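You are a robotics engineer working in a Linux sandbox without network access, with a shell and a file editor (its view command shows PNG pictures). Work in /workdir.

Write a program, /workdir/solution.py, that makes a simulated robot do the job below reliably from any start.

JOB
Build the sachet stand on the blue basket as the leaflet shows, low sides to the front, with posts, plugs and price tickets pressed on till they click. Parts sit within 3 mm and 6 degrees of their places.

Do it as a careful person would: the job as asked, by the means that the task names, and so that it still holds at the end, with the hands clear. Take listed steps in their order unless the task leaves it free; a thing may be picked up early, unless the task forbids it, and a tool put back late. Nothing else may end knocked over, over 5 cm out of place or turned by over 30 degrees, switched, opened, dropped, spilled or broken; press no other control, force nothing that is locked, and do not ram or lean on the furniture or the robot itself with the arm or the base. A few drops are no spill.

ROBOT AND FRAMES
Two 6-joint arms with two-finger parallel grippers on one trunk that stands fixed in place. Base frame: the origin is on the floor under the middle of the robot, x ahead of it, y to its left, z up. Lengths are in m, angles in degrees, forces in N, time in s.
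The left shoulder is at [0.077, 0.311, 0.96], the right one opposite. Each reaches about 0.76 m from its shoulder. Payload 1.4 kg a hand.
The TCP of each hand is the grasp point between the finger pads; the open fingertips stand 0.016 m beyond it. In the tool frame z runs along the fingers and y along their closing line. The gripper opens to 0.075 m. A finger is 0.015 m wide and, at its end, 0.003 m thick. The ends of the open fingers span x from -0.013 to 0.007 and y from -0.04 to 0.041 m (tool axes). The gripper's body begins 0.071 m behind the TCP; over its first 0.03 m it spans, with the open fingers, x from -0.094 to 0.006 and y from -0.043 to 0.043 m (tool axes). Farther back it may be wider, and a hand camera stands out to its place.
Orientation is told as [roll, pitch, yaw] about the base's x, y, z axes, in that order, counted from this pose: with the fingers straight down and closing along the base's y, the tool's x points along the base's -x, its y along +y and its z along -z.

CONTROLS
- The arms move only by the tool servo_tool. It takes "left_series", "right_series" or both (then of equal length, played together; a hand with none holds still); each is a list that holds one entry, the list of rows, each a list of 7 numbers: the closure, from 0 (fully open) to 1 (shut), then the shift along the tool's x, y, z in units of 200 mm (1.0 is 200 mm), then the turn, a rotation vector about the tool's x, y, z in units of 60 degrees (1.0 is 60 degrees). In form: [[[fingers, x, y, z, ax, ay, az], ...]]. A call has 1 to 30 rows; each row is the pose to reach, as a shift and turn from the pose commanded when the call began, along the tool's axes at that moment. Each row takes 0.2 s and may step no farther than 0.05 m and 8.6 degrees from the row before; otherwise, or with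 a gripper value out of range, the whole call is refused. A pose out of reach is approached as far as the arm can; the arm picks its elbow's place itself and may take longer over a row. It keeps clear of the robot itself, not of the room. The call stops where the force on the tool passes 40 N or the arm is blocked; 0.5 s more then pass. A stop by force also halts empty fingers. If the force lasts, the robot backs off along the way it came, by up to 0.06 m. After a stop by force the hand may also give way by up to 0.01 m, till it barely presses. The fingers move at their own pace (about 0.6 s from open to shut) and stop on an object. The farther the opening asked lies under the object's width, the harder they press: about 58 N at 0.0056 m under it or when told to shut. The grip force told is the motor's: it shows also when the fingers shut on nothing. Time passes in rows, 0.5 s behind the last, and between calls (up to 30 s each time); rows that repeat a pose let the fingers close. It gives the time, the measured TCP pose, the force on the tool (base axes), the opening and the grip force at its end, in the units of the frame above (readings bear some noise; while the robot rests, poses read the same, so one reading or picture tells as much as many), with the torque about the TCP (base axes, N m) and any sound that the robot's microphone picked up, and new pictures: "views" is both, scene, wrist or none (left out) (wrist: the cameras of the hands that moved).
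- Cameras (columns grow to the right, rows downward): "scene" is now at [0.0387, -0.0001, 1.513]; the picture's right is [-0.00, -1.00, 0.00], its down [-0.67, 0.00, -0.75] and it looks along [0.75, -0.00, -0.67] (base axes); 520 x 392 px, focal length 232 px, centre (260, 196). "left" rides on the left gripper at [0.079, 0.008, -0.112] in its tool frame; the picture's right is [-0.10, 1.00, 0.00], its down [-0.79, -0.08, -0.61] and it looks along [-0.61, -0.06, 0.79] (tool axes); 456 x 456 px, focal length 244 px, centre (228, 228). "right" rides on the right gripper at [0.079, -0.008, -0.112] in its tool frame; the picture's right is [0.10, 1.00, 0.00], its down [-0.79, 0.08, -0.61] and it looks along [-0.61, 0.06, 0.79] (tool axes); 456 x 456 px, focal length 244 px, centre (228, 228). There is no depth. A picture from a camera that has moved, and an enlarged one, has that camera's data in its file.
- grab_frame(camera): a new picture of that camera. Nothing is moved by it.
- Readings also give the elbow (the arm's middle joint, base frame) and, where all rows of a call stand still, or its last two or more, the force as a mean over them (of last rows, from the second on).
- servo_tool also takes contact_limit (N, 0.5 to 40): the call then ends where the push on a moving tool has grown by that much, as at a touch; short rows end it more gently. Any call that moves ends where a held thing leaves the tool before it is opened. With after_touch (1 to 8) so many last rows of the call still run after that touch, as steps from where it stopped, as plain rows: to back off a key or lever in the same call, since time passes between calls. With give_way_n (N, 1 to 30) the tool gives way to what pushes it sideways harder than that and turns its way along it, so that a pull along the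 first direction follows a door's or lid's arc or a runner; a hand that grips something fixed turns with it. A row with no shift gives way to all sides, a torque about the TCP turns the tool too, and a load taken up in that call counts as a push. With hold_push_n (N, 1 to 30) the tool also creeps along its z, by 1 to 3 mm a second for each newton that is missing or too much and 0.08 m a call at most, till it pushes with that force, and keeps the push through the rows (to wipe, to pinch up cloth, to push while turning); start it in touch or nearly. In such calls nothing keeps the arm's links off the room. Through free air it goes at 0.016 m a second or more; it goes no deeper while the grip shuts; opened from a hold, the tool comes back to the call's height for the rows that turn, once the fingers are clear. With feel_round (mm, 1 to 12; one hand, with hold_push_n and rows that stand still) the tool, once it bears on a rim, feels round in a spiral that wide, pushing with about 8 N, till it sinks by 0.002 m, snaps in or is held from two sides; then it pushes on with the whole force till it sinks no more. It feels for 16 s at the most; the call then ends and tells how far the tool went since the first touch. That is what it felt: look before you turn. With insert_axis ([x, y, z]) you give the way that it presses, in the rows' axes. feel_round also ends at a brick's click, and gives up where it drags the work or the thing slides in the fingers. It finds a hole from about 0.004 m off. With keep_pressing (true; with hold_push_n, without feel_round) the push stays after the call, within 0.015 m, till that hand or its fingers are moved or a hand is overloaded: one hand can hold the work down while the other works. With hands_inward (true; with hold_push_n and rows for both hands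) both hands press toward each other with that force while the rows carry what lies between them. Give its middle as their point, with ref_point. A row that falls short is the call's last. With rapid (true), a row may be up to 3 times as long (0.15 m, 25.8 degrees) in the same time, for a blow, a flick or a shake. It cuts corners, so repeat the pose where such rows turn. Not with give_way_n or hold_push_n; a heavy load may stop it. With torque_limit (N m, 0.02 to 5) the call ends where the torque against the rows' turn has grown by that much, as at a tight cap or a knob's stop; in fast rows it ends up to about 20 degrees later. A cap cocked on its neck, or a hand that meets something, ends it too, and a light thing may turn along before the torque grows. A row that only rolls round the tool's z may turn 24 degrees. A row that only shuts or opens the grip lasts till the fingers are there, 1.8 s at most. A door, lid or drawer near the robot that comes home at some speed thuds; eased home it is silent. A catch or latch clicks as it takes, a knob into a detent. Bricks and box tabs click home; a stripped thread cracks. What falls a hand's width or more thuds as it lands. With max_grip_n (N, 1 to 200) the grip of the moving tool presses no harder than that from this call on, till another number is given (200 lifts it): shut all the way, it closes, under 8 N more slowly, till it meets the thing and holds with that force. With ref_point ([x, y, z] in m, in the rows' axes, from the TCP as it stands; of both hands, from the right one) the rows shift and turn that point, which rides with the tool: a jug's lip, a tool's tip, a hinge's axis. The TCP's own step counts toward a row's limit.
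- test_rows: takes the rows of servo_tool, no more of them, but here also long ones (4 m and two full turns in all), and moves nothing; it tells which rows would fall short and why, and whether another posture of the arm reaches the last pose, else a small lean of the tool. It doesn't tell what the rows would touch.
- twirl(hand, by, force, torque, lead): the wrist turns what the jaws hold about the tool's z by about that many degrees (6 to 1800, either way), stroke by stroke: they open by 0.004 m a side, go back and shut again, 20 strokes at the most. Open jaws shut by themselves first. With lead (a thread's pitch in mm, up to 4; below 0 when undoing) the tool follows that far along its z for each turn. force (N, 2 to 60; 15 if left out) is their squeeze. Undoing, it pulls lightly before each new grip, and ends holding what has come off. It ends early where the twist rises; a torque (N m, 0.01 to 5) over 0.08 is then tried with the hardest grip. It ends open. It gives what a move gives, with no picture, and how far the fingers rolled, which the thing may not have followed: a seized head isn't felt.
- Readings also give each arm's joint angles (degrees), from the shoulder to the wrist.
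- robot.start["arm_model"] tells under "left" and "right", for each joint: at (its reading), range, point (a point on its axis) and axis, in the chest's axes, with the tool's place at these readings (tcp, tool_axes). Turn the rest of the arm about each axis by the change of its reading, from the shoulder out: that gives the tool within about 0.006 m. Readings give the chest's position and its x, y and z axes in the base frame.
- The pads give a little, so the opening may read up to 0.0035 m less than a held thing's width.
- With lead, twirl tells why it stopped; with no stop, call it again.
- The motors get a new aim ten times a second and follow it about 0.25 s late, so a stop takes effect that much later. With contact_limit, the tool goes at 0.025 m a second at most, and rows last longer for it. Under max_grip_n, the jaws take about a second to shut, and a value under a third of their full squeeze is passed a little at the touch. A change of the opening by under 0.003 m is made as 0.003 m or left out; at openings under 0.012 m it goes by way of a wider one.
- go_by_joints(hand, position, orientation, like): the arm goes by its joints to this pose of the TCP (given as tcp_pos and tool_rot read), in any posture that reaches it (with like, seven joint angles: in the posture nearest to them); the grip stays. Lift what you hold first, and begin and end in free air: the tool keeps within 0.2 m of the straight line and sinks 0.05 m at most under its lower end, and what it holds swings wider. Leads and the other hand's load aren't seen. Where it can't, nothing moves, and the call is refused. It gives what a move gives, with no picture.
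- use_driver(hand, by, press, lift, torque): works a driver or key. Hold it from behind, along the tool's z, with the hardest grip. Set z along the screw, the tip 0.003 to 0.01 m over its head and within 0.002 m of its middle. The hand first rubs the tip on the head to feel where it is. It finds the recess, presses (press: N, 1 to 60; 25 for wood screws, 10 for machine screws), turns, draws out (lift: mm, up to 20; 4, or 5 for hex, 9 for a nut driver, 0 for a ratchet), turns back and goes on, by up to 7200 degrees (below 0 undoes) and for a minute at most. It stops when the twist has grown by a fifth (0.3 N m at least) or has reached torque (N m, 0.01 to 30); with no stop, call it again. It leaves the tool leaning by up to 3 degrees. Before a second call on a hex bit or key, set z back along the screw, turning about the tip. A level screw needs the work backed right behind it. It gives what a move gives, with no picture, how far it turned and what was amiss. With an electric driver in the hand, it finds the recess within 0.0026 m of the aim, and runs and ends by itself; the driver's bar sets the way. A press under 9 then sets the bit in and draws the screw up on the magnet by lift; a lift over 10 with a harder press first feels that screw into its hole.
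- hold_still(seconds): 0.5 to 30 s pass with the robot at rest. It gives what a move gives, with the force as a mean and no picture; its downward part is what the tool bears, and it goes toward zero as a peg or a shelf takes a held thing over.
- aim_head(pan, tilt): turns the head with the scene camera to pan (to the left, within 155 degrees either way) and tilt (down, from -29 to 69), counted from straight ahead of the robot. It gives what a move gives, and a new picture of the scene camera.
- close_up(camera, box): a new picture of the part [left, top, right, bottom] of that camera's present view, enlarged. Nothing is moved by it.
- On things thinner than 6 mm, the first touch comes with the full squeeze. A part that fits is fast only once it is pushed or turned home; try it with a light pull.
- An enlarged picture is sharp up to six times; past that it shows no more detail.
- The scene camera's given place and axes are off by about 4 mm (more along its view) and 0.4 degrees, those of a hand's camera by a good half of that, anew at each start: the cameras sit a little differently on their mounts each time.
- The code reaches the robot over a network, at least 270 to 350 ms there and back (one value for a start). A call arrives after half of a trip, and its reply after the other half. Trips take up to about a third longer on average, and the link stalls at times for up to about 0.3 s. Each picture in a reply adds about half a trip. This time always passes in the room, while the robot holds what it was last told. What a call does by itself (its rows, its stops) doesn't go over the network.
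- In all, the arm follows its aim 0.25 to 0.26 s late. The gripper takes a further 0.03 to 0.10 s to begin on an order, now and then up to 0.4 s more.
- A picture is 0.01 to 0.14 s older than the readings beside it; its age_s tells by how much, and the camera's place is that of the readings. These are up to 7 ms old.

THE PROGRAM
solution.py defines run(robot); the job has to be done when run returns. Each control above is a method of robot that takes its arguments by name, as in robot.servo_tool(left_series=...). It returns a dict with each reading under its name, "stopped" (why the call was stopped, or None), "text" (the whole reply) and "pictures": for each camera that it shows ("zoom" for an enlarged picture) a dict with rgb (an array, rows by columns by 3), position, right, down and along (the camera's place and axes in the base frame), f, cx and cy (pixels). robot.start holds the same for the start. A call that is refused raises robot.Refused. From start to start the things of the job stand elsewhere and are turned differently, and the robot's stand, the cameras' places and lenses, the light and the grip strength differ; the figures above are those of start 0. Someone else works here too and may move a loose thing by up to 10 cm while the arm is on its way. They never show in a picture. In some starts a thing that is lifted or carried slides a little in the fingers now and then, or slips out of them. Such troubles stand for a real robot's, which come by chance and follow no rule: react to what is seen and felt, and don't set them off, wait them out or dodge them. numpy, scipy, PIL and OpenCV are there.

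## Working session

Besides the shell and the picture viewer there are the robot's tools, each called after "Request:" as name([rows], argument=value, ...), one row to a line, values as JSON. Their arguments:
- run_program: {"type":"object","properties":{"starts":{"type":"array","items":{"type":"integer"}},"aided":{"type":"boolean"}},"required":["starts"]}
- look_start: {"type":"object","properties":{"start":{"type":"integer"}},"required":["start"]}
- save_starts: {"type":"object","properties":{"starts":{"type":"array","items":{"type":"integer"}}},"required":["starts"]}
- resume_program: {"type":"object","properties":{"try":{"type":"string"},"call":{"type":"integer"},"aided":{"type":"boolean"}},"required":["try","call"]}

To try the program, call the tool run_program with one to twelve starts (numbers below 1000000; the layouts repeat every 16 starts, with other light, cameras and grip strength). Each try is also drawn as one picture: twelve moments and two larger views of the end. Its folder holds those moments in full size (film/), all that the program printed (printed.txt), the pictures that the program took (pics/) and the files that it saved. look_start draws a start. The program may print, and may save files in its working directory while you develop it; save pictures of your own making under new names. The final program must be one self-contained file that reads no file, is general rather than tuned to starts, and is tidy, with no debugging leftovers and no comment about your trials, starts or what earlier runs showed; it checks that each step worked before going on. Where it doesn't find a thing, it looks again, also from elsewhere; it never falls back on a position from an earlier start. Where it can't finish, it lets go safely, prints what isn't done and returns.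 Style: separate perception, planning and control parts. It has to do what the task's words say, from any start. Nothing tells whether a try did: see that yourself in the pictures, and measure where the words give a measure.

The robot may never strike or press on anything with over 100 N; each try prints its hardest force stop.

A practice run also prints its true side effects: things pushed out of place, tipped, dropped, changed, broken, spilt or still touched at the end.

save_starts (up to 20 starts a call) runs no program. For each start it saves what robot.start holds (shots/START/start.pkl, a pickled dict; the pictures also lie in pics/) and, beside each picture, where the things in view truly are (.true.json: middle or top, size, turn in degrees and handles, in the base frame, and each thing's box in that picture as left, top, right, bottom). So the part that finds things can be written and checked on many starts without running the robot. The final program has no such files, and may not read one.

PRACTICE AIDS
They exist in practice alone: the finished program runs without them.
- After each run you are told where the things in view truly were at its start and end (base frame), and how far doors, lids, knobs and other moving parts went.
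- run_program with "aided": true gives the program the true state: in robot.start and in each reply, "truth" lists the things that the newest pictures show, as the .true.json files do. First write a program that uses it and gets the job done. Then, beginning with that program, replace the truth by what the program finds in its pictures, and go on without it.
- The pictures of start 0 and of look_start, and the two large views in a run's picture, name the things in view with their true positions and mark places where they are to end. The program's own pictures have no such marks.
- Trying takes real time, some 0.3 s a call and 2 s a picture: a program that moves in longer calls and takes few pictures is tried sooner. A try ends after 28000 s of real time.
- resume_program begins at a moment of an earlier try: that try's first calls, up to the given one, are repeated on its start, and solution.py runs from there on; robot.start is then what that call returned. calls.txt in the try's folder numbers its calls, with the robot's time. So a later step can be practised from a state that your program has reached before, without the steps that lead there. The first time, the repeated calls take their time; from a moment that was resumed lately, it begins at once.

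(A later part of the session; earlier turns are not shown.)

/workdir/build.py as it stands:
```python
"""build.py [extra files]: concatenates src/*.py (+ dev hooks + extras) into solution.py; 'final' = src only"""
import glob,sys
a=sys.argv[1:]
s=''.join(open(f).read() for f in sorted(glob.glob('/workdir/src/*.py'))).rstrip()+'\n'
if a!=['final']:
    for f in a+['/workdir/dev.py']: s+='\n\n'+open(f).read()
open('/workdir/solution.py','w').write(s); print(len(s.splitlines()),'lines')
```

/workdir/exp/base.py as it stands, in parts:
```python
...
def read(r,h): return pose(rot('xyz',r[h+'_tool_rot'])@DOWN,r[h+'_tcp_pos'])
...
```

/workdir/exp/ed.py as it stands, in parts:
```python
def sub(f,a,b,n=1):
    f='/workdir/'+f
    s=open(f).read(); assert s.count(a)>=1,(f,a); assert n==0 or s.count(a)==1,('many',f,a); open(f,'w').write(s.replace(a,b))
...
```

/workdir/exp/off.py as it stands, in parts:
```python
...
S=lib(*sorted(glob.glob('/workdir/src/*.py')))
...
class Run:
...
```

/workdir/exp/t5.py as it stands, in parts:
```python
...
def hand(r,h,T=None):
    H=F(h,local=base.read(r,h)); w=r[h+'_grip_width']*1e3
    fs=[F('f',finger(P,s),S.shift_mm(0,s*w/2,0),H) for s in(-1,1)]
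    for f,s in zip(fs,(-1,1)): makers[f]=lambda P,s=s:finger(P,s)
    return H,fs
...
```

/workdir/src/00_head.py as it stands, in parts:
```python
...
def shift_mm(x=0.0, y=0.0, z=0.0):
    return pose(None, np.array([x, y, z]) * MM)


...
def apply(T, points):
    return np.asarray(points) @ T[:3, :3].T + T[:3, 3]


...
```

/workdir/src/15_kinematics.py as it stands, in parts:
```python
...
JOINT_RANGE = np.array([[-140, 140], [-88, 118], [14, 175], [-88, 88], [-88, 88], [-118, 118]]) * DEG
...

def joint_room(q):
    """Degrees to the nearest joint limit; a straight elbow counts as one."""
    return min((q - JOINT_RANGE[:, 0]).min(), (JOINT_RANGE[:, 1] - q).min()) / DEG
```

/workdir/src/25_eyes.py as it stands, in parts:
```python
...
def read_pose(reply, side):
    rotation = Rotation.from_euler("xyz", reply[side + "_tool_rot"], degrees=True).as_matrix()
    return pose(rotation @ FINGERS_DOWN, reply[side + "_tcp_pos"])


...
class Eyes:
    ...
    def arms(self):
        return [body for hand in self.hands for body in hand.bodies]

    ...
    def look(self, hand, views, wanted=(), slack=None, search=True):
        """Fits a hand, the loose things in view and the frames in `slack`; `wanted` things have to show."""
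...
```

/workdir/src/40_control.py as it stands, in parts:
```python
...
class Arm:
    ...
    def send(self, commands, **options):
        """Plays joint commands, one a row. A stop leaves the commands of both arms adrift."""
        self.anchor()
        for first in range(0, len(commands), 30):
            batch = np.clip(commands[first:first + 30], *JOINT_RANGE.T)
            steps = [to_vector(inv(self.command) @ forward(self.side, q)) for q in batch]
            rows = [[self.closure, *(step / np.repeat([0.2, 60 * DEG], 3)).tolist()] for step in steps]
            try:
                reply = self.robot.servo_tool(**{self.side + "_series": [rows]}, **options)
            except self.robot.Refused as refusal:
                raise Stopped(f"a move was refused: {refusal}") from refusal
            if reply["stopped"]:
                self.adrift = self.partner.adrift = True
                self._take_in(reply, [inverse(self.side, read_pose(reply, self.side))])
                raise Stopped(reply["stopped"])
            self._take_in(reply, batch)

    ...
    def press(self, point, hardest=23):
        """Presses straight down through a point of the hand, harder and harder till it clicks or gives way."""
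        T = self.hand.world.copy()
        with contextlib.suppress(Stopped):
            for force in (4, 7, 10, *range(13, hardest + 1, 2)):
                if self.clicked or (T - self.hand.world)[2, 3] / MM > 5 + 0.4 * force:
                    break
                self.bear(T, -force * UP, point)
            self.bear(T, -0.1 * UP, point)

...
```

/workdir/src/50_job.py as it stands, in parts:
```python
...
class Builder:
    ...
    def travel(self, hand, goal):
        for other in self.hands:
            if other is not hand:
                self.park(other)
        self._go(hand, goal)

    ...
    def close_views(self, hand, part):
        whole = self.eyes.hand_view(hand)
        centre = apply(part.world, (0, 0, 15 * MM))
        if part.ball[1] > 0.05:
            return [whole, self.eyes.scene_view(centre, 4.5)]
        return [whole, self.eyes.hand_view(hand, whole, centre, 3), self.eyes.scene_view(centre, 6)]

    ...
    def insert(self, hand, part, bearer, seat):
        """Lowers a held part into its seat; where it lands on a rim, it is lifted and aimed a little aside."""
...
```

View /workdir/runs/015_start9/film.png

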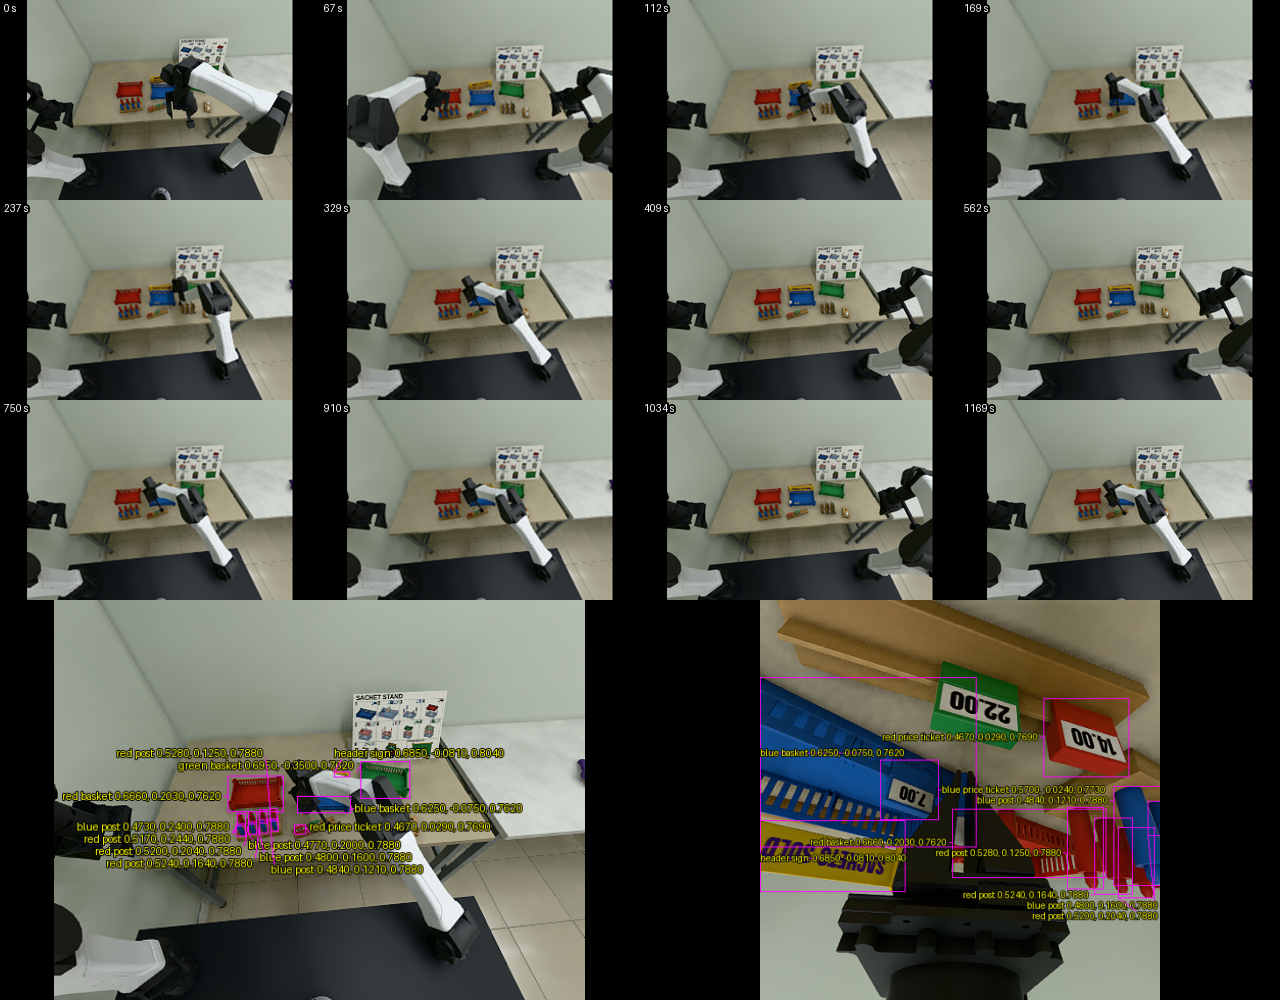

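```bash
cd /workdir && cp -r src bak/src_017 && cat > /tmp/e1.py <<'EOF'
import sys; sys.path.insert(0,'/workdir/exp')
from ed import *
f='/workdir/src/40_control.py'
sub(f,'''            batch = np.clip(commands[first:first + 30], *JOINT_RANGE.T)
''','''            batch = np.clip([bent(q) for q in commands[first:first + 30]], *JOINT_RANGE.T)
''')
sub(f,'''                if self.clicked or (T - self.hand.world)[2, 3] / MM > 5 + 0.4 * force:
                    break
''','''                *aside, sunk = (apply(T, point) - apply(self.hand.world, point)) / MM
                if self.clicked or sunk > 5 + 0.3 * force or np.hypot(*aside) > 2.5 + 0.08 * force:
                    break
''')
f='/workdir/src/15_kinematics.py'
sub(f,'''def joint_room(q):''','''def bent(q):
    """The nearest posture that keeps off the straight elbow, where the arm loses its way."""
    return q + max(24 * DEG - q[2], 0) * np.array([0, -0.49, 1, -0.51, 0, 0])


def joint_room(q):''')
EOF
./py /tmp/e1.py; cat exp/ed.py; grep -h -A12 "bear 4" runs/014_start4/printed.txt | grep bear | head -70
```

```text
def sub(f,a,b,n=1):
    f='/workdir/'+f
    s=open(f).read(); assert s.count(a)>=1,(f,a); assert n==0 or s.count(a)==1,('many',f,a); open(f,'w').write(s.replace(a,b))
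def cut(f,a,z,b):
    """replace from marker a up to (not including) marker z (None = end)"""
    f='/workdir/'+f
    s=open(f).read(); assert s.count(a)==1,(f,a,s.count(a)); i=s.index(a); j=len(s) if z is None else s.index(z,i+1); open(f,'w').write(s[:i]+b+s[j:])
     bear 4 c50 [-0.4  0.4  0.1] [ 0.1 -0.   0.3] F [0.4, 2.0, 6.7]
     bear 7 c51 [-1.2  0.4 -2.3] [ 0.2 -0.   0.5] F [-6.2, -2.9, 7.6]
     bear 0 c52 [-0.2 -0.4  0.2] [-0.1 -0.   0.3] F [-3.4, -2.5, 1.2]
     bear 4 c123 [-0.1  1.  -0.2] [0.1 0.  0.1] F [-3.0, -0.2, 5.6]
     bear 7 c124 [-0.2  1.  -1.4] [0.2 0.  0.1] F [3.0, 0.5, 9.7]
     bear 10 c125 [-1.3  1.5 -3.2] [0.3 0.  0.2] F [0.3, -1.0, 11.6]
     bear 13 c126 [-2.4  1.2 -5. ] [0.7 0.1 0.2] F [3.1, 0.2, 15.6]
     bear 15 c127 [-3.6  0.9 -6.7] [0.8 0.1 0.2] F [2.9, 0.8, 15.6]
     bear 0 c128 [0.4 0.5 0.7] [-0.1  0.   0.1] F [-1.5, -0.1, 1.3]
     bear 4 c163 [ 0.3 -0.5 -0.6] [-0.1 -0.1 -0.4] F [-0.4, -0.6, 7.6]
     bear 7 c164 [-0.6 -0.2 -1.8] [ 0.  -0.1 -0.3] F [-2.1, -0.1, 9.1]
     bear 10 c165 [-1.2  0.2 -2.4] [ 0.2 -0.1 -0.3] F [0.1, -0.3, 11.7]
     bear 13 c166 [-2.7 -0.3 -4.7] [ 0.5  0.1 -0.1] F [-2.0, -1.5, 11.7]
     bear 0 c167 [ 0.1 -0.5 -0.7] [-0.1  0.1 -0.3] F [-3.8, -2.3, 2.1]
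     bear 4 c205 [ 0.7  0.5 -1.5] [-0.5 -0.1 -0.1] F [-1.6, -0.7, 6.8]
     bear 7 c206 [ 0.3  0.6 -3.4] [-0.4 -0.1  0. ] F [-1.7, -0.5, 8.4]
     bear 10 c207 [-1.1  0.3 -5.6] [-0.1  0.  -0. ] F [0.9, 0.3, 11.6]
     bear 13 c208 [-2.8  0.1 -8.7] [0.3 0.1 0.2] F [-2.0, -1.1, 12.1]
     bear 0 c209 [ 1.  -0.1  0.5] [-0.6 -0.1 -0.2] F [-0.5, -0.6, 1.8]
     bear 4 c252 [ 0.7  0.2 -0.5] [ 0.  -0.4  0.2] F [-2.0, 1.2, 4.9]
     bear 7 c253 [ 0.4  0.9 -1.5] [ 0.  -0.4  0.2] F [1.2, -0.7, 9.9]
     bear 10 c254 [-0.4  0.7 -1.4] [ 0.2 -0.5  0.1] F [1.2, -0.3, 12.3]
     bear 13 c255 [-1.7  1.8 -3.3] [ 0.5 -0.8  0.1] F [-3.2, 1.6, 14.4]
     bear 0 c256 [ 1.8 -0.2 -0.6] [-0.2 -0.3  0.2] F [-7.4, 3.3, 1.2]
     bear 4 c356 [-0.5 -2.8 -1.7] [0.1 0.  0. ] F [0.6, 1.1, 6.7]
     bear 7 c357 [-1.1 -1.7 -3. ] [ 0.2 -0.1  0.2] F [-0.5, -0.4, 8.6]
     bear 10 c358 [-2.3 -1.1 -4.4] [ 0.4 -0.   0.4] F [-2.2, -1.3, 11.9]
     bear 13 c359 [-3.5 -1.8 -6.6] [0.7 0.1 0.5] F [-1.7, -2.4, 13.8]
     bear 15 c360 [-3.6 -2.  -7.1] [0.8 0.1 0.6] F [-1.2, -1.4, 14.7]
     bear 17 c361 [-4.  -1.4 -8.1] [0.9 0.1 0.7] F [-0.5, 0.7, 17.6]
     bear 19 c362 [ -6.   -2.  -10.5] [1.2 0.4 0.7] F [-1.5, -0.4, 17.8]
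     bear 21 c363 [ -6.5  -1.7 -11.8] [1.5 0.4 0.7] F [-1.1, 0.0, 19.9]
     bear 23 c364 [ -7.9  -0.9 -12.9] [1.6 0.4 0.9] F [0.7, 0.1, 21.4]
     bear 0 c365 [ 0.7 -3.  -0.2] [-0.4 -0.1 -0.2] F [-2.5, -1.0, 1.6]
     bear 4 c376 [ 0.3 -2.9 -0.4] [ 0.3 -0.2  0.5] F [-0.1, -0.3, 6.0]
     bear 7 c377 [ 0.3 -2.9 -0.4] [ 0.3 -0.2  0.5] F [0.5, -0.1, 7.9]
     bear 10 c378 [ 0.3 -2.9 -0.4] [ 0.3 -0.2  0.5] F [-1.0, -0.4, 10.1]
     bear 13 c379 [ 0.3 -2.9 -0.4] [ 0.3 -0.2  0.5] F [0.2, -0.2, 13.0]
     bear 15 c380 [ 0.3 -2.9 -0.4] [ 0.3 -0.2  0.5] F [-0.5, -1.2, 14.5]
     bear 17 c381 [ 0.3 -2.9 -0.4] [ 0.3 -0.2  0.5] F [-0.5, -0.6, 17.4]
     bear 19 c382 [ 0.3 -2.9 -0.4] [ 0.3 -0.2  0.5] F [-1.2, -0.5, 17.5]
     bear 21 c383 [ 0.3 -2.9 -0.4] [ 0.3 -0.2  0.5] F [1.7, 0.7, 20.2]
     bear 23 c384 [ 0.3 -2.9 -0.4] [ 0.3 -0.2  0.5] F [0.6, 0.9, 21.6]
     bear 25 c385 [ 0.3 -2.9 -0.4] [ 0.3 -0.2  0.5] F [0.1, -1.1, 23.4]
     bear 27 c386 [ 0.3 -2.9 -0.4] [ 0.3 -0.2  0.5] F [0.0, 0.4, 24.5]
     bear 4 c428 [-0.8 -0.3 -1.6] [-0.   0.1  0.3] F [-1.6, -2.6, 4.9]
     bear 0 c429 [-0.2 -0.6 -0. ] [-0.2  0.2  0.2] F [-2.1, -1.8, 0.5]
     bear 4 c513 [-0.4  1.2 -0.4] [-0.3 -0.1 -0. ] F [-0.2, 0.3, 7.6]
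     bear 7 c514 [-0.8  1.3 -1.8] [-0.1 -0.2  0. ] F [-4.1, 0.0, 7.9]
     bear 10 c515 [-1.2  1.7 -3.3] [ 0.  -0.1 -0. ] F [1.9, 0.8, 11.4]
     bear 13 c516 [-3.1  1.9 -5.6] [ 0.4 -0.   0.2] F [0.6, -0.1, 13.2]
     bear 15 c517 [-3.4  1.3 -6.3] [ 0.6 -0.   0.2] F [-0.7, 0.1, 14.8]
     bear 17 c518 [-5.1  1.7 -9.6] [1.  0.1 0.2] F [1.3, 0.1, 18.0]
     bear 0 c519 [-0.3  0.5  0.4] [-0.3 -0.1 -0.1] F [-5.5, -0.8, 0.5]
     bear 4 c559 [-0.1 -0.1  0.4] [-0.1  0.3 -0.1] F [0.2, 0.7, 6.3]
     bear 7 c560 [-0.8  0.7 -0.8] [0.  0.3 0. ] F [-1.2, -0.7, 10.1]
     bear 10 c561 [-1.3  0.4 -1.9] [0.2 0.3 0. ] F [0.4, 0.4, 11.4]
     bear 13 c562 [-3.2  0.7 -3.7] [0.5 0.4 0. ] F [-3.1, -0.9, 13.6]
     bear 15 c563 [-3.9 -0.3 -5.5] [0.7 0.4 0.1] F [-3.2, -0.8, 13.7]
     bear 0 c564 [ 0.1 -0.2  0.3] [-0.4  0.3 -0.1] F [-3.8, -0.5, 1.4]
     bear 4 c601 [-0.5  2.1 -0.5] [-0.  -0.1  0.6] F [0.7, 0.7, 6.7]
     bear 7 c602 [-0.9  1.8 -2.3] [ 0.1 -0.1  0.7] F [0.4, 0.8, 8.7]
     bear 10 c603 [-2.5  1.9 -5.1] [0.4 0.1 0.8] F [-1.7, -1.1, 10.0]
     bear 13 c604 [-3.9  2.4 -8. ] [0.8 0.3 1. ] F [0.8, -0.1, 14.6]
     bear 0 c605 [-0.1  0.8  0.9] [-0.3  0.1  0.6] F [-4.1, -1.7, 1.3]
     bear 4 c879 [1.3 1.2 0.3] [ 0.2 -0.3  0.2] F [-3.7, 0.2, 5.6]
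     bear 7 c880 [ 0.9  1.9 -0.3] [ 0.5 -0.5  0.2] F [-3.4, 0.2, 7.9]
     bear 10 c881 [-0.   2.4 -2.1] [ 0.7 -0.7  0.2] F [-6.4, 1.4, 10.0]
     bear 0 c882 [2.6 1.6 0.1] [ 0.2 -0.3  0.3] F [-6.4, 2.2, -0.2]
     bear 4 c958 [-1.3  1.9  3.3] [-1.1 -1.   0.5] F [1.7, 1.1, 4.6]Traceback (most recent call last):
  File "/tmp/e1.py", line 4, in <module>
    sub(f,'''            batch = np.clip(commands[first:first + 30], *JOINT_RANGE.T)
    ~~~^^^^^^^^^^^^^^^^^^^^^^^^^^^^^^^^^^^^^^^^^^^^^^^^^^^^^^^^^^^^^^^^^^^^^^^^^^^^^
    ''','''            batch = np.clip([bent(q) for q in commands[first:first + 30]], *JOINT_RANGE.T)
    ^^^^^^^^^^^^^^^^^^^^^^^^^^^^^^^^^^^^^^^^^^^^^^^^^^^^^^^^^^^^^^^^^^^^^^^^^^^^^^^^^^^^^^^^^^^^^^^^^
    ''')
    ^^^^
  File "/workdir/exp/ed.py", line 3, in sub
    s=open(f).read(); assert s.count(a)>=1,(f,a); assert n==0 or s.count(a)==1,('many',f,a); open(f,'w').write(s.replace(a,b))
      ~~~~^^^
FileNotFoundError: [Errno 2] No such file or directory: '/workdir//workdir/src/40_control.py'
```

```bash
cd /workdir && cat > exp/t44.py <<'EOF'
from off import *
# drift of the hand during each press sequence
import re
for run in sys.argv[1:]:
    R=Run(run); txt=open(f'/workdir/runs/{run}/printed.txt').read()
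    seqs=[];cur=[]
    for m in re.finditer(r'bear (\d+) c(\d+)',txt):
        F,c=int(m[1]),int(m[2])
        if F==4: cur=[]; seqs.append(cur)
        if F!=6: cur.append((F,c))
    for s in seqs:
        c0=s[0][1]; side='left' if 'left_series' in R.log[c0-1][1] else 'right'
        def P(c):
            while side+'_tcp_pos' not in R.log[c-1][2]: c-=1
            return S.read_pose(R.log[c-1][2],side)
        T0=P(c0-1); w=R.log[c0-1][2][side+'_grip_width']
        print(run,c0,'w%.0f'%(w*1e3),' '.join('%d:%.1f/%.1f'%(F,np.hypot(*(P(c)-T0)[:2,3])*1e3,-(P(c)-T0)[2,3]*1e3) for F,c in s if F in(7,13,17,21,25,29,31,33,0)))
EOF
./py exp/t44.py 015_start9 015_start10 015_start0 015_start12 014_start4; grep -h "!!" runs/015_start{9,10}/printed.txt | grep -v snap | cut -c1-200 | head -20
```

```text
015_start9 51 w37 7:2.1/3.2 0:1.4/0.8
015_start9 121 w20 7:1.9/2.7 13:3.1/5.5 17:4.4/7.2 21:6.1/10.9 0:0.3/-0.0
015_start9 144 w5 7:1.9/3.9 13:3.5/6.9 17:4.3/8.7 21:6.2/12.2 25:7.7/17.7 29:8.7/21.0 31:8.8/21.7
015_start9 200 w20 7:1.1/2.6 13:3.1/5.4 17:3.9/7.4 21:5.7/11.4 0:1.2/0.1
015_start9 220 w3 7:1.0/2.8 13:2.9/6.0 17:4.5/8.7 21:6.1/11.4 25:7.7/17.1
015_start9 270 w20 7:2.5/2.8 13:4.3/5.9 17:5.3/7.8 21:7.5/11.1 0:1.5/-0.0
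015_start9 290 w5 7:1.0/3.0 13:3.0/5.8 17:3.8/8.0 21:6.0/11.4 25:6.8/15.0 29:8.5/20.4
015_start9 345 w20 7:1.3/3.2 13:3.6/6.5 17:4.0/8.3 21:6.2/11.5 0:0.9/0.7
015_start9 366 w5 7:1.4/2.8 13:2.8/6.0 17:3.7/7.6 21:5.6/11.1 25:7.4/18.0 29:8.5/20.1
015_start9 430 w20 7:2.0/3.2 13:3.8/6.6 17:4.9/8.0 21:6.9/11.8 0:0.4/0.8
015_start9 451 w5 7:1.2/2.4 13:3.0/5.4 17:4.0/8.1 21:5.8/11.1 25:7.2/16.2 29:8.3/19.8
015_start9 509 w20 7:0.9/3.0 13:3.1/6.0 17:3.7/7.6 21:5.9/11.2 0:1.4/-0.2
015_start9 532 w5 7:1.8/4.2 13:7.8/10.2
015_start10 50 w37 7:0.8/3.0 0:1.7/0.9
015_start10 173 w21 7:1.0/2.7 13:2.3/5.0 17:3.2/6.4 21:6.0/9.7 0:1.5/0.4
015_start10 195 w4 7:0.7/2.5 13:2.6/5.0 17:3.2/6.5 21:5.1/9.3 25:6.8/12.7 29:8.2/18.0 31:8.6/18.4 33:8.7/19.1 0:0.9/0.2
015_start10 247 w21 7:2.5/4.0 13:3.1/5.7 17:5.1/7.4 21:7.2/10.6 0:0.6/1.6
015_start10 270 w3 7:1.9/2.5 13:3.3/4.5 17:4.3/6.2 21:6.5/9.6 25:7.3/10.8 29:9.1/17.2 31:9.6/17.9 33:9.9/18.6 0:0.8/-0.3
015_start10 321 w21 7:1.1/3.1 13:2.7/5.0 17:4.4/7.0 21:6.9/10.0 0:0.8/0.9
015_start10 341 w3 7:2.8/4.2 13:3.2/6.3 17:5.4/8.4 21:7.3/11.5 25:8.5/13.0 29:10.2/19.2 31:10.5/20.4 33:10.8/20.8 0:1.1/1.7
015_start10 398 w21 7:1.2/2.3 13:3.0/4.2 17:4.4/6.3 21:6.7/9.5 0:0.7/-0.1
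015_start10 418 w4 7:1.8/2.6 13:3.2/5.1 17:4.2/6.7 21:6.3/9.8 25:7.3/12.0 29:9.1/17.7 31:9.4/18.4 33:9.7/19.3 0:0.9/0.1
015_start10 476 w21 7:1.4/4.1 13:2.6/6.0 17:4.0/7.8 21:6.6/11.0 0:1.6/1.5
015_start10 498 w4 7:1.7/4.3 13:2.8/6.5 17:3.6/8.0 21:6.4/11.4 25:6.9/12.7 29:9.0/19.5 31:9.1/20.0 33:9.6/20.6 0:1.1/1.7
015_start10 558 w21 7:1.7/3.7 13:3.0/6.1 17:4.8/7.6 21:6.8/10.7 0:1.5/1.6
015_start10 578 w4 7:2.7/3.5 13:4.2/6.2 17:5.3/7.7 21:7.0/11.1 25:8.1/12.4 29:9.9/18.9 31:10.3/19.8 33:10.6/20.5 0:0.1/1.4
015_start0 54 w37 7:1.4/3.0 0:0.3/1.0
015_start12 54 w37 7:1.6/3.1 0:1.4/1.0
014_start4 50 w37 7:1.0/3.6 0:0.5/1.0
014_start4 123 w17 7:1.1/3.0 13:2.4/6.7 0:0.6/0.8
014_start4 163 w17 7:1.1/2.5 13:2.6/5.6 0:0.5/1.4
014_start4 205 w17 7:0.6/4.3 13:2.9/9.8 0:0.8/0.4
014_start4 252 w17 7:1.1/1.7 13:2.7/3.3 0:0.7/0.9
014_start4 356 w37 7:1.5/3.1 13:3.1/6.8 17:3.7/8.3 21:5.7/12.1 0:0.7/0.3
014_start4 376 w3 7:2.6/3.1 13:3.5/6.8 17:4.0/8.6 21:5.8/12.3 25:7.6/18.9
014_start4 428 w37 0:0.3/1.4
014_start4 513 w17 7:1.7/3.6 13:3.3/7.5 17:4.3/11.7 0:0.9/1.3
014_start4 559 w17 7:1.6/2.4 13:3.1/5.5 0:0.6/1.3
014_start4 601 w17 7:2.0/4.0 13:4.2/9.8 0:1.1/0.7
014_start4 879 w17 7:1.8/0.9 0:2.1/0.5
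014_start4 958 w37 7:1.9/3.4 13:3.9/6.8 17:5.2/8.6 21:5.9/12.6 0:0.8/0.5
014_start4 979 w5 7:2.4/4.9 0:1.1/1.8
014_start4 1137 w20 7:1.6/2.9 13:3.4/6.4 0:2.3/-1.4
014_start4 1217 w20 7:1.1/2.5 13:2.4/4.7 0:1.5/1.2
   !! call 157 stopped in row 5 (right hand): the arm was blocked (hand on something outside); the commanded pose is now the measured one []
   !! call 231 stopped in row 5 (right hand): the arm was blocked (hand on something outside); the commanded pose is now the measured one []
   !! call 302 stopped in row 5 (right hand): the arm was blocked (hand on something outside); the commanded pose is now the measured one []
   !! call 378 stopped in row 5 (right hand): the arm was blocked (hand on something outside); the commanded pose is now the measured one []
   !! call 463 stopped in row 5 (right hand): the arm was blocked (hand on something outside); the commanded pose is now the measured one []
   !! call 536 stopped in row 4 (right hand): the force on the tool passed its limit at 163 N (the readings are from after the stop); the commanded pose is now the measured one []
   !! call 104 stopped in row 30 (left hand): the arm was blocked; the commanded pose is now the measured one []
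```

```bash
cd /workdir && grep -h -E "bear (4|13|17|21|23|0) " runs/015_start9/printed.txt | head -18 | cut -c1-60;  grep -h -E "bear (4|13|17|21|23|0) " runs/015_start10/printed.txt | head -18| cut -c1-60
```

```text
     bear 4 c51 [0.5 1.  0.8] [-0.2 -0.  -0.2] F [-2.4, 0.0,
     bear 0 c53 [0.8 0.7 0.2] [-0.3  0.  -0.2] F [-5.4, -3.5
     bear 4 c121 [-0.2  0.6  0.2] [ 0.2  0.1 -0.4] F [-3.2, 
     bear 13 c124 [-0.1  1.4 -0.6] [ 0.1  0.  -0.3] F [0.7, 
     bear 17 c126 [-0.6  1.7 -0.9] [ 0.1  0.1 -0.3] F [-0.3,
     bear 21 c128 [-2.   1.3 -3.4] [ 0.4  0.3 -0.2] F [1.5, 
     bear 23 c129 [-2.1  1.6 -3.5] [ 0.4  0.3 -0.1] F [-1.3,
     bear 0 c130 [-0.7  0.5  0.4] [ 0.2  0.2 -0.3] F [-3.2, 
     bear 4 c144 [0.  0.3 0.3] [0.3 0.2 0. ] F [-2.6, -0.9, 
     bear 13 c147 [0.  0.3 0.3] [0.3 0.2 0. ] F [-1.3, -0.5,
     bear 17 c149 [0.  0.3 0.3] [0.3 0.2 0. ] F [0.4, 0.0, 1
     bear 21 c151 [0.  0.3 0.3] [0.3 0.2 0. ] F [-2.6, -1.9,
     bear 23 c152 [0.  0.3 0.3] [0.3 0.2 0. ] F [2.8, 1.1, 2
     bear 4 c200 [0.3 0.6 0.6] [-0.4 -0.5 -0.2] F [3.8, 2.2,
     bear 13 c203 [-0.4  0.9 -0.2] [-0.5 -0.6 -0.1] F [0.6, 
     bear 17 c205 [-0.4  1.8 -0.7] [-0.4 -0.5 -0.1] F [-0.3,
     bear 21 c207 [-1.4  1.2 -3.3] [-0.2 -0.3  0. ] F [1.2, 
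     bear 23 c208 [-1.1  1.3 -3.3] [-0.3 -0.4  0. ] F [3.7, 
     bear 4 c50 [0.8 0.7 1.3] [-0.8 -0.3 -0.1] F [1.8, 1.0, 
     bear 0 c53 [1.  1.1 0.7] [-0.8 -0.2 -0.1] F [-5.3, -2.5
     bear 4 c173 [ 0.2  0.1 -0.7] [-0.3 -0.  -0.1] F [4.3, 2
     bear 13 c176 [-0.1  1.  -1.6] [-0.3 -0.2  0. ] F [-3.3,
     bear 17 c178 [-0.5  1.5 -1.9] [-0.2 -0.1  0.1] F [2.1, 
     bear 21 c180 [-2.8  1.2 -4.1] [ 0.2 -0.   0.3] F [3.1, 
     bear 23 c181 [-2.9  1.7 -4.5] [ 0.2 -0.   0.3] F [-2.4,
     bear 0 c182 [-0.2  0.8 -0.6] [-0.3 -0.  -0.1] F [-1.2, 
     bear 4 c195 [-0.1  0.1  0.4] [-0.   0.1 -0. ] F [-8.9, 
     bear 13 c198 [-0.1  0.1  0.4] [-0.   0.1 -0. ] F [-2.9,
     bear 17 c200 [-0.1  0.1  0.4] [-0.   0.1 -0. ] F [-0.5,
     bear 21 c202 [-0.1  0.1  0.4] [-0.   0.1 -0. ] F [-0.8,
     bear 23 c203 [-0.1  0.1  0.4] [-0.   0.1 -0. ] F [2.5, 
     bear 0 c209 [-0.1  0.1  0.4] [-0.   0.1 -0. ] F [-5.2, 
     bear 4 c247 [-0.2  0.9 -0.9] [ 0.4  0.2 -0.4] F [-1.2, 
     bear 13 c250 [ 0.1  2.5 -1.6] [ 0.1 -0.1 -0.2] F [1.4, 
     bear 17 c252 [-1.1  2.8 -2.2] [ 0.4  0.1 -0.2] F [-1.5,
     bear 21 c254 [-3.   2.8 -4.3] [ 0.9  0.3 -0. ] F [1.7, 
```

```bash
cd /workdir && sed -i "s#/workdir/src#src#; s/5 + 0.3 \* force/5 + 0.25 * force/" /tmp/e1.py && ./py /tmp/e1.py && cat > exp/opt.py <<'EOF'
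def leaflet_steps():
    yield "header", "yellow", "blue", (60, 0, RIM - PEG)
_place0 = Builder.place
def _place(s, hand, part, bearer, seat):
    arm = s.arms[hand]
    s.travel(hand, shift_mm(0, 0, 230) @ bearer.world @ seat @ inv(inv(hand.world) @ part.world))
    s.eyes.look(hand, s.close_views(hand, part), [part], {hand.grip: s.CARRIED_GRIP})
    _place0(s, hand, part, bearer, seat)
Builder.place = _place
def plan_help(*a): return NO_SLIDE
EOF
./py build.py exp/opt.py
```

```text
1822 lines
```

Request:
run_program(starts=[0,16,32,48,14,3,13,6])

```text
start 0: the program ran to its end; ended at 208 s after 65 calls; force stops 0; side effects: none; picture: runs/018_start0/film.png
truly, at the start (base frame, m): blue basket middle [0.635, -0.045, 0.762], turned -97.0 degrees; red basket middle [0.733, 0.218, 0.762], turned -117.0 degrees; basket divider middle [0.526, -0.256, 0.774], turned -94.0 degrees; green basket middle [0.692, -0.35, 0.762], turned -92.0 degrees; basket divider middle [0.523, -0.296, 0.774], turned -94.0 degrees; header sign middle [0.769, -0.043, 0.781], turned -90.0 degrees; blue price ticket middle [0.491, -0.106, 0.769], turned -96.0 degrees; blue post middle [0.488, 0.304, 0.788], turned -87.0 degrees; blue post middle [0.49, 0.264, 0.788], turned -87.0 degrees; blue post middle [0.492, 0.224, 0.788], turned -87.0 degrees; blue post middle [0.494, 0.184, 0.788], turned -87.0 degrees; red price ticket middle [0.503, 0.01, 0.769], turned -96.0 degrees; red post middle [0.532, 0.306, 0.788], turned -87.0 degrees; red post middle [0.534, 0.266, 0.788], turned -87.0 degrees; red post middle [0.536, 0.226, 0.788], turned -87.0 degrees; red post middle [0.538, 0.186, 0.788], turned -87.0 degrees
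truly, at the end (base frame, m): blue basket middle [0.634, -0.045, 0.762], turned -97.0 degrees; basket divider middle [0.529, -0.216, 0.774], turned -94.0 degrees; red basket middle [0.733, 0.218, 0.762], turned -117.0 degrees; basket divider middle [0.526, -0.256, 0.774], turned -94.0 degrees; green basket middle [0.692, -0.35, 0.762], turned -92.0 degrees; basket divider middle [0.523, -0.296, 0.774], turned -94.0 degrees; header sign middle [0.694, -0.052, 0.804], turned -97.0 degrees; blue price ticket middle [0.491, -0.106, 0.769], turned -96.0 degrees; blue post middle [0.488, 0.304, 0.788], turned -87.0 degrees; blue post middle [0.49, 0.264, 0.788], turned -87.0 degrees; blue post middle [0.492, 0.224, 0.788], turned -87.0 degrees; blue post middle [0.494, 0.184, 0.788], turned -87.0 degrees; red price ticket middle [0.503, 0.01, 0.769], turned -96.0 degrees; red post middle [0.532, 0.306, 0.788], turned -87.0 degrees; red post middle [0.534, 0.266, 0.788], turned -87.0 degrees; red post middle [0.536, 0.226, 0.788], turned -87.0 degrees

start 16: the program ran to its end; ended at 196 s after 64 calls; force stops 0; side effects: none; picture: runs/018_start16/film.png
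truly, at the start (base frame, m): blue basket middle [0.635, -0.045, 0.762], turned -97.0 degrees; basket divider middle [0.529, -0.216, 0.774], turned -94.0 degrees; red basket middle [0.733, 0.218, 0.762], turned -117.0 degrees; basket divider middle [0.526, -0.256, 0.774], turned -94.0 degrees; green basket middle [0.692, -0.35, 0.762], turned -92.0 degrees; basket divider middle [0.523, -0.296, 0.774], turned -94.0 degrees; header sign middle [0.769, -0.043, 0.781], turned -90.0 degrees; blue price ticket middle [0.491, -0.106, 0.769], turned -96.0 degrees; blue post middle [0.488, 0.304, 0.788], turned -87.0 degrees; blue post middle [0.49, 0.264, 0.788], turned -87.0 degrees; blue post middle [0.492, 0.224, 0.788], turned -87.0 degrees; blue post middle [0.494, 0.184, 0.788], turned -87.0 degrees; red price ticket middle [0.503, 0.01, 0.769], turned -96.0 degrees; red post middle [0.532, 0.306, 0.788], turned -87.0 degrees; red post middle [0.534, 0.266, 0.788], turned -87.0 degrees; red post middle [0.536, 0.226, 0.788], turned -87.0 degrees
truly, at the end (base frame, m): blue basket middle [0.636, -0.046, 0.762], turned -97.0 degrees; basket divider middle [0.529, -0.216, 0.774], turned -94.0 degrees; red basket middle [0.733, 0.218, 0.762], turned -117.0 degrees; basket divider middle [0.526, -0.256, 0.774], turned -94.0 degrees; green basket middle [0.692, -0.35, 0.762], turned -92.0 degrees; basket divider middle [0.523, -0.296, 0.774], turned -94.0 degrees; header sign middle [0.695, -0.053, 0.804], turned -97.0 degrees; blue price ticket middle [0.491, -0.106, 0.769], turned -96.0 degrees; blue post middle [0.488, 0.304, 0.788], turned -87.0 degrees; blue post middle [0.49, 0.264, 0.788], turned -87.0 degrees; blue post middle [0.492, 0.224, 0.788], turned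 -87.0 degrees; blue post middle [0.494, 0.184, 0.788], turned -87.0 degrees; red price ticket middle [0.503, 0.01, 0.769], turned -96.0 degrees; red post middle [0.532, 0.306, 0.788], turned -87.0 degrees; red post middle [0.534, 0.266, 0.788], turned -87.0 degrees; red post middle [0.536, 0.226, 0.788], turned -87.0 degrees

start 32: the program ran to its end; ended at 217 s after 68 calls; force stops 0; side effects: none; picture: runs/018_start32/film.png
truly, at the start (base frame, m): blue basket middle [0.635, -0.045, 0.762], turned -97.0 degrees; red basket middle [0.733, 0.218, 0.762], turned -117.0 degrees; basket divider middle [0.526, -0.256, 0.774], turned -94.0 degrees; green basket middle [0.692, -0.35, 0.762], turned -92.0 degrees; basket divider middle [0.523, -0.296, 0.774], turned -94.0 degrees; header sign middle [0.769, -0.043, 0.781], turned -90.0 degrees; blue price ticket middle [0.491, -0.106, 0.769], turned -96.0 degrees; blue post middle [0.488, 0.304, 0.788], turned -87.0 degrees; blue post middle [0.49, 0.264, 0.788], turned -87.0 degrees; blue post middle [0.492, 0.224, 0.788], turned -87.0 degrees; blue post middle [0.494, 0.184, 0.788], turned -87.0 degrees; red price ticket middle [0.503, 0.01, 0.769], turned -96.0 degrees; red post middle [0.532, 0.306, 0.788], turned -87.0 degrees; red post middle [0.534, 0.266, 0.788], turned -87.0 degrees; red post middle [0.536, 0.226, 0.788], turned -87.0 degrees; red post middle [0.538, 0.186, 0.788], turned -87.0 degrees
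truly, at the end (base frame, m): blue basket middle [0.634, -0.045, 0.762], turned -97.0 degrees; basket divider middle [0.529, -0.216, 0.774], turned -94.0 degrees; red basket middle [0.733, 0.218, 0.762], turned -117.0 degrees; basket divider middle [0.526, -0.256, 0.774], turned -94.0 degrees; green basket middle [0.692, -0.35, 0.762], turned -92.0 degrees; basket divider middle [0.523, -0.296, 0.774], turned -94.0 degrees; header sign middle [0.694, -0.053, 0.804], turned -97.0 degrees; blue price ticket middle [0.491, -0.106, 0.769], turned -96.0 degrees; blue post middle [0.488, 0.304, 0.788], turned -87.0 degrees; blue post middle [0.49, 0.264, 0.788], turned -87.0 degrees; blue post middle [0.492, 0.224, 0.788], turned -87.0 degrees; blue post middle [0.494, 0.184, 0.788], turned -87.0 degrees; red price ticket middle [0.503, 0.01, 0.769], turned -96.0 degrees; red post middle [0.532, 0.306, 0.788], turned -87.0 degrees; red post middle [0.534, 0.266, 0.788], turned -87.0 degrees; red post middle [0.536, 0.226, 0.788], turned -87.0 degrees

start 48: the program ran to its end; ended at 206 s after 64 calls; force stops 0; side effects: none; picture: runs/018_start48/film.png
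truly, at the start (base frame, m): blue basket middle [0.635, -0.045, 0.762], turned -97.0 degrees; basket divider middle [0.529, -0.216, 0.774], turned -94.0 degrees; red basket middle [0.733, 0.218, 0.762], turned -117.0 degrees; green basket middle [0.692, -0.35, 0.762], turned -92.0 degrees; basket divider middle [0.523, -0.296, 0.774], turned -94.0 degrees; header sign middle [0.769, -0.043, 0.781], turned -90.0 degrees; blue price ticket middle [0.491, -0.106, 0.769], turned -96.0 degrees; blue post middle [0.488, 0.304, 0.788], turned -87.0 degrees; blue post middle [0.49, 0.264, 0.788], turned -87.0 degrees; blue post middle [0.492, 0.224, 0.788], turned -87.0 degrees; blue post middle [0.494, 0.184, 0.788], turned -87.0 degrees; red price ticket middle [0.503, 0.01, 0.769], turned -96.0 degrees; red post middle [0.532, 0.306, 0.788], turned -87.0 degrees; red post middle [0.534, 0.266, 0.788], turned -87.0 degrees; red post middle [0.536, 0.226, 0.788], turned -87.0 degrees; red post middle [0.538, 0.186, 0.788], turned -87.0 degrees
truly, at the end (base frame, m): blue basket middle [0.636, -0.045, 0.762], turned -96.0 degrees; basket divider middle [0.529, -0.216, 0.774], turned -94.0 degrees; red basket middle [0.733, 0.218, 0.762], turned -117.0 degrees; basket divider middle [0.526, -0.256, 0.774], turned -94.0 degrees; green basket middle [0.692, -0.35, 0.762], turned -92.0 degrees; basket divider middle [0.523, -0.296, 0.774], turned -94.0 degrees; header sign middle [0.696, -0.052, 0.804], turned -96.0 degrees; blue price ticket middle [0.491, -0.106, 0.769], turned -96.0 degrees; blue post middle [0.488, 0.304, 0.788], turned -87.0 degrees; blue post middle [0.49, 0.264, 0.788], turned -87.0 degrees; blue post middle [0.492, 0.224, 0.788], turned -87.0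 degrees; blue post middle [0.494, 0.184, 0.788], turned -87.0 degrees; red price ticket middle [0.503, 0.01, 0.769], turned -96.0 degrees; red post middle [0.532, 0.306, 0.788], turned -87.0 degrees; red post middle [0.534, 0.266, 0.788], turned -87.0 degrees; red post middle [0.536, 0.226, 0.788], turned -87.0 degrees

start 14: the program ran to its end; ended at 194 s after 61 calls; force stops 0; side effects: none; picture: runs/018_start14/film.png
truly, at the start (base frame, m): blue basket middle [0.617, -0.063, 0.762], turned -78.0 degrees; basket divider middle [0.491, -0.244, 0.774], turned -95.0 degrees; red basket middle [0.698, 0.215, 0.762], turned -101.0 degrees; basket divider middle [0.488, -0.284, 0.774], turned -95.0 degrees; green basket middle [0.672, -0.355, 0.762], turned -96.0 degrees; basket divider middle [0.484, -0.324, 0.774], turned -95.0 degrees; header sign middle [0.771, -0.046, 0.781], turned -88.0 degrees; blue price ticket middle [0.467, -0.076, 0.769], turned -94.0 degrees; blue post middle [0.487, 0.252, 0.788], turned -111.0 degrees; blue post middle [0.473, 0.215, 0.788], turned -111.0 degrees; blue post middle [0.459, 0.178, 0.788], turned -111.0 degrees; blue post middle [0.445, 0.14, 0.788], turned -111.0 degrees; red price ticket middle [0.475, 0.04, 0.769], turned -94.0 degrees; red post middle [0.528, 0.237, 0.788], turned -111.0 degrees; red post middle [0.514, 0.199, 0.788], turned -111.0 degrees; red post middle [0.5, 0.162, 0.788], turned -111.0 degrees
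truly, at the end (base frame, m): blue basket middle [0.617, -0.064, 0.762], turned -78.0 degrees; basket divider middle [0.491, -0.244, 0.774], turned -95.0 degrees; red basket middle [0.698, 0.215, 0.762], turned -101.0 degrees; basket divider middle [0.488, -0.284, 0.774], turned -95.0 degrees; green basket middle [0.672, -0.355, 0.762], turned -96.0 degrees; basket divider middle [0.484, -0.324, 0.774], turned -95.0 degrees; header sign middle [0.676, -0.05, 0.804], turned -78.0 degrees; blue price ticket middle [0.467, -0.076, 0.769], turned -94.0 degrees; blue post middle [0.487, 0.252, 0.788], turned -111.0 degrees; blue post middle [0.473, 0.215, 0.788], turned -111.0 degrees; blue post middle [0.459, 0.178, 0.788], turned -111.0 degrees; blue post middle [0.445, 0.14, 0.788], turned -111.0 degrees; red price ticket middle [0.475, 0.04, 0.769], turned -94.0 degrees; red post middle [0.528, 0.237, 0.788], turned -111.0 degrees; red post middle [0.514, 0.199, 0.788], turned -111.0 degrees; red post middle [0.5, 0.162, 0.788], turned -111.0 degrees

start 3: the program ran to its end; ended at 195 s after 64 calls; force stops 0; side effects: none; picture: runs/018_start3/film.png
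truly, at the start (base frame, m): blue basket middle [0.593, -0.05, 0.762], turned -83.0 degrees; basket divider middle [0.479, -0.209, 0.774], turned -89.0 degrees; red basket middle [0.685, 0.211, 0.762], turned -81.0 degrees; basket divider middle [0.48, -0.249, 0.774], turned -89.0 degrees; green basket middle [0.651, -0.351, 0.762], turned -84.0 degrees; basket divider middle [0.48, -0.289, 0.774], turned -89.0 degrees; header sign middle [0.759, -0.108, 0.781], turned -84.0 degrees; blue price ticket middle [0.466, -0.133, 0.769], turned -89.0 degrees; blue post middle [0.435, 0.239, 0.788], turned -66.0 degrees; blue post middle [0.451, 0.203, 0.788], turned -66.0 degrees; blue post middle [0.468, 0.166, 0.788], turned -66.0 degrees; blue post middle [0.484, 0.13, 0.788], turned -66.0 degrees; red price ticket middle [0.463, -0.017, 0.769], turned -89.0 degrees; red post middle [0.476, 0.257, 0.788], turned -66.0 degrees; red post middle [0.492, 0.221, 0.788], turned -66.0 degrees; red post middle [0.508, 0.184, 0.788], turned -66.0 degrees
truly, at the end (base frame, m): blue basket middle [0.594, -0.05, 0.762], turned -83.0 degrees; basket divider middle [0.479, -0.209, 0.774], turned -89.0 degrees; red basket middle [0.685, 0.211, 0.762], turned -81.0 degrees; basket divider middle [0.48, -0.249, 0.774], turned -89.0 degrees; green basket middle [0.651, -0.351, 0.762], turned -84.0 degrees; basket divider middle [0.48, -0.289, 0.774], turned -89.0 degrees; header sign middle [0.654, -0.043, 0.804], turned -83.0 degrees; blue price ticket middle [0.466, -0.133, 0.769], turned -89.0 degrees; blue post middle [0.435, 0.239, 0.788], turned -66.0 degrees; blue post middle [0.451, 0.203, 0.788], turned -66.0 degrees; blue post middle [0.468, 0.166, 0.788], turned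 -66.0 degrees; blue post middle [0.484, 0.13, 0.788], turned -66.0 degrees; red price ticket middle [0.463, -0.017, 0.769], turned -89.0 degrees; red post middle [0.476, 0.257, 0.788], turned -66.0 degrees; red post middle [0.492, 0.221, 0.788], turned -66.0 degrees; red post middle [0.508, 0.184, 0.788], turned -66.0 degrees

start 13: the program ran to its end; ended at 224 s after 69 calls; force stops 0; side effects: none; picture: runs/018_start13/film.png
truly, at the start (base frame, m): blue basket middle [0.643, -0.043, 0.762], turned -94.0 degrees; basket divider middle [0.514, -0.223, 0.774], turned -65.0 degrees; red basket middle [0.712, 0.222, 0.762], turned -72.0 degrees; basket divider middle [0.531, -0.26, 0.774], turned -65.0 degrees; green basket middle [0.701, -0.354, 0.762], turned -87.0 degrees; basket divider middle [0.548, -0.296, 0.774], turned -65.0 degrees; header sign middle [0.763, -0.063, 0.781], turned -89.0 degrees; blue price ticket middle [0.474, -0.092, 0.769], turned -110.0 degrees; blue post middle [0.428, 0.204, 0.788], turned -66.0 degrees; blue post middle [0.444, 0.167, 0.788], turned -66.0 degrees; blue post middle [0.46, 0.13, 0.788], turned -66.0 degrees; blue post middle [0.476, 0.094, 0.788], turned -66.0 degrees; red price ticket middle [0.513, 0.018, 0.769], turned -110.0 degrees; red post middle [0.468, 0.221, 0.788], turned -66.0 degrees; red post middle [0.484, 0.185, 0.788], turned -66.0 degrees; red post middle [0.5, 0.148, 0.788], turned -66.0 degrees
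truly, at the end (base frame, m): blue basket middle [0.642, -0.043, 0.762], turned -94.0 degrees; basket divider middle [0.514, -0.223, 0.774], turned -65.0 degrees; red basket middle [0.712, 0.222, 0.762], turned -72.0 degrees; basket divider middle [0.531, -0.26, 0.774], turned -65.0 degrees; green basket middle [0.701, -0.354, 0.762], turned -87.0 degrees; basket divider middle [0.548, -0.296, 0.774], turned -65.0 degrees; header sign middle [0.702, -0.048, 0.804], turned -94.0 degrees; blue price ticket middle [0.474, -0.092, 0.769], turned -110.0 degrees; blue post middle [0.428, 0.204, 0.788], turned -66.0 degrees; blue post middle [0.444, 0.167, 0.788], turned -66.0 degrees; blue post middle [0.46, 0.13, 0.788], turned -66.0 degrees; blue post middle [0.476, 0.094, 0.788], turned -66.0 degrees; red price ticket middle [0.513, 0.018, 0.769], turned -110.0 degrees; red post middle [0.468, 0.221, 0.788], turned -66.0 degrees; red post middle [0.484, 0.185, 0.788], turned -66.0 degrees; red post middle [0.5, 0.148, 0.788], turned -66.0 degrees

start 6: the program ran to its end; ended at 183 s after 61 calls; force stops 0; side effects: none; picture: runs/018_start6/film.png
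truly, at the start (base frame, m): blue basket middle [0.637, -0.045, 0.762], turned -86.0 degrees; basket divider middle [0.49, -0.209, 0.774], turned -96.0 degrees; red basket middle [0.659, 0.215, 0.762], turned -94.0 degrees; basket divider middle [0.485, -0.249, 0.774], turned -96.0 degrees; green basket middle [0.676, -0.329, 0.762], turned -97.0 degrees; basket divider middle [0.481, -0.289, 0.774], turned -96.0 degrees; header sign middle [0.758, -0.05, 0.781], turned -90.0 degrees; blue price ticket middle [0.505, -0.12, 0.769], turned -81.0 degrees; blue post middle [0.462, 0.225, 0.788], turned -79.0 degrees; blue post middle [0.469, 0.186, 0.788], turned -79.0 degrees; blue post middle [0.476, 0.147, 0.788], turned -79.0 degrees; blue post middle [0.484, 0.107, 0.788], turned -79.0 degrees; red price ticket middle [0.486, -0.006, 0.769], turned -81.0 degrees; red post middle [0.505, 0.233, 0.788], turned -79.0 degrees; red post middle [0.512, 0.194, 0.788], turned -79.0 degrees; red post middle [0.52, 0.155, 0.788], turned -79.0 degrees
truly, at the end (base frame, m): blue basket middle [0.636, -0.045, 0.762], turned -86.0 degrees; basket divider middle [0.49, -0.209, 0.774], turned -96.0 degrees; red basket middle [0.659, 0.215, 0.762], turned -94.0 degrees; basket divider middle [0.485, -0.249, 0.774], turned -96.0 degrees; green basket middle [0.676, -0.329, 0.762], turned -97.0 degrees; basket divider middle [0.481, -0.289, 0.774], turned -96.0 degrees; header sign middle [0.696, -0.041, 0.804], turned -86.0 degrees; blue price ticket middle [0.505, -0.12, 0.769], turned -81.0 degrees; blue post middle [0.462, 0.225, 0.788], turned -79.0 degrees; blue post middle [0.469, 0.186, 0.788], turned -79.0 degrees; blue post middle [0.476, 0.147, 0.788], turned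 -79.0 degrees; blue post middle [0.484, 0.107, 0.788], turned -79.0 degrees; red price ticket middle [0.486, -0.006, 0.769], turned -81.0 degrees; red post middle [0.505, 0.233, 0.788], turned -79.0 degrees; red post middle [0.512, 0.194, 0.788], turned -79.0 degrees; red post middle [0.52, 0.155, 0.788], turned -79.0 degrees
```

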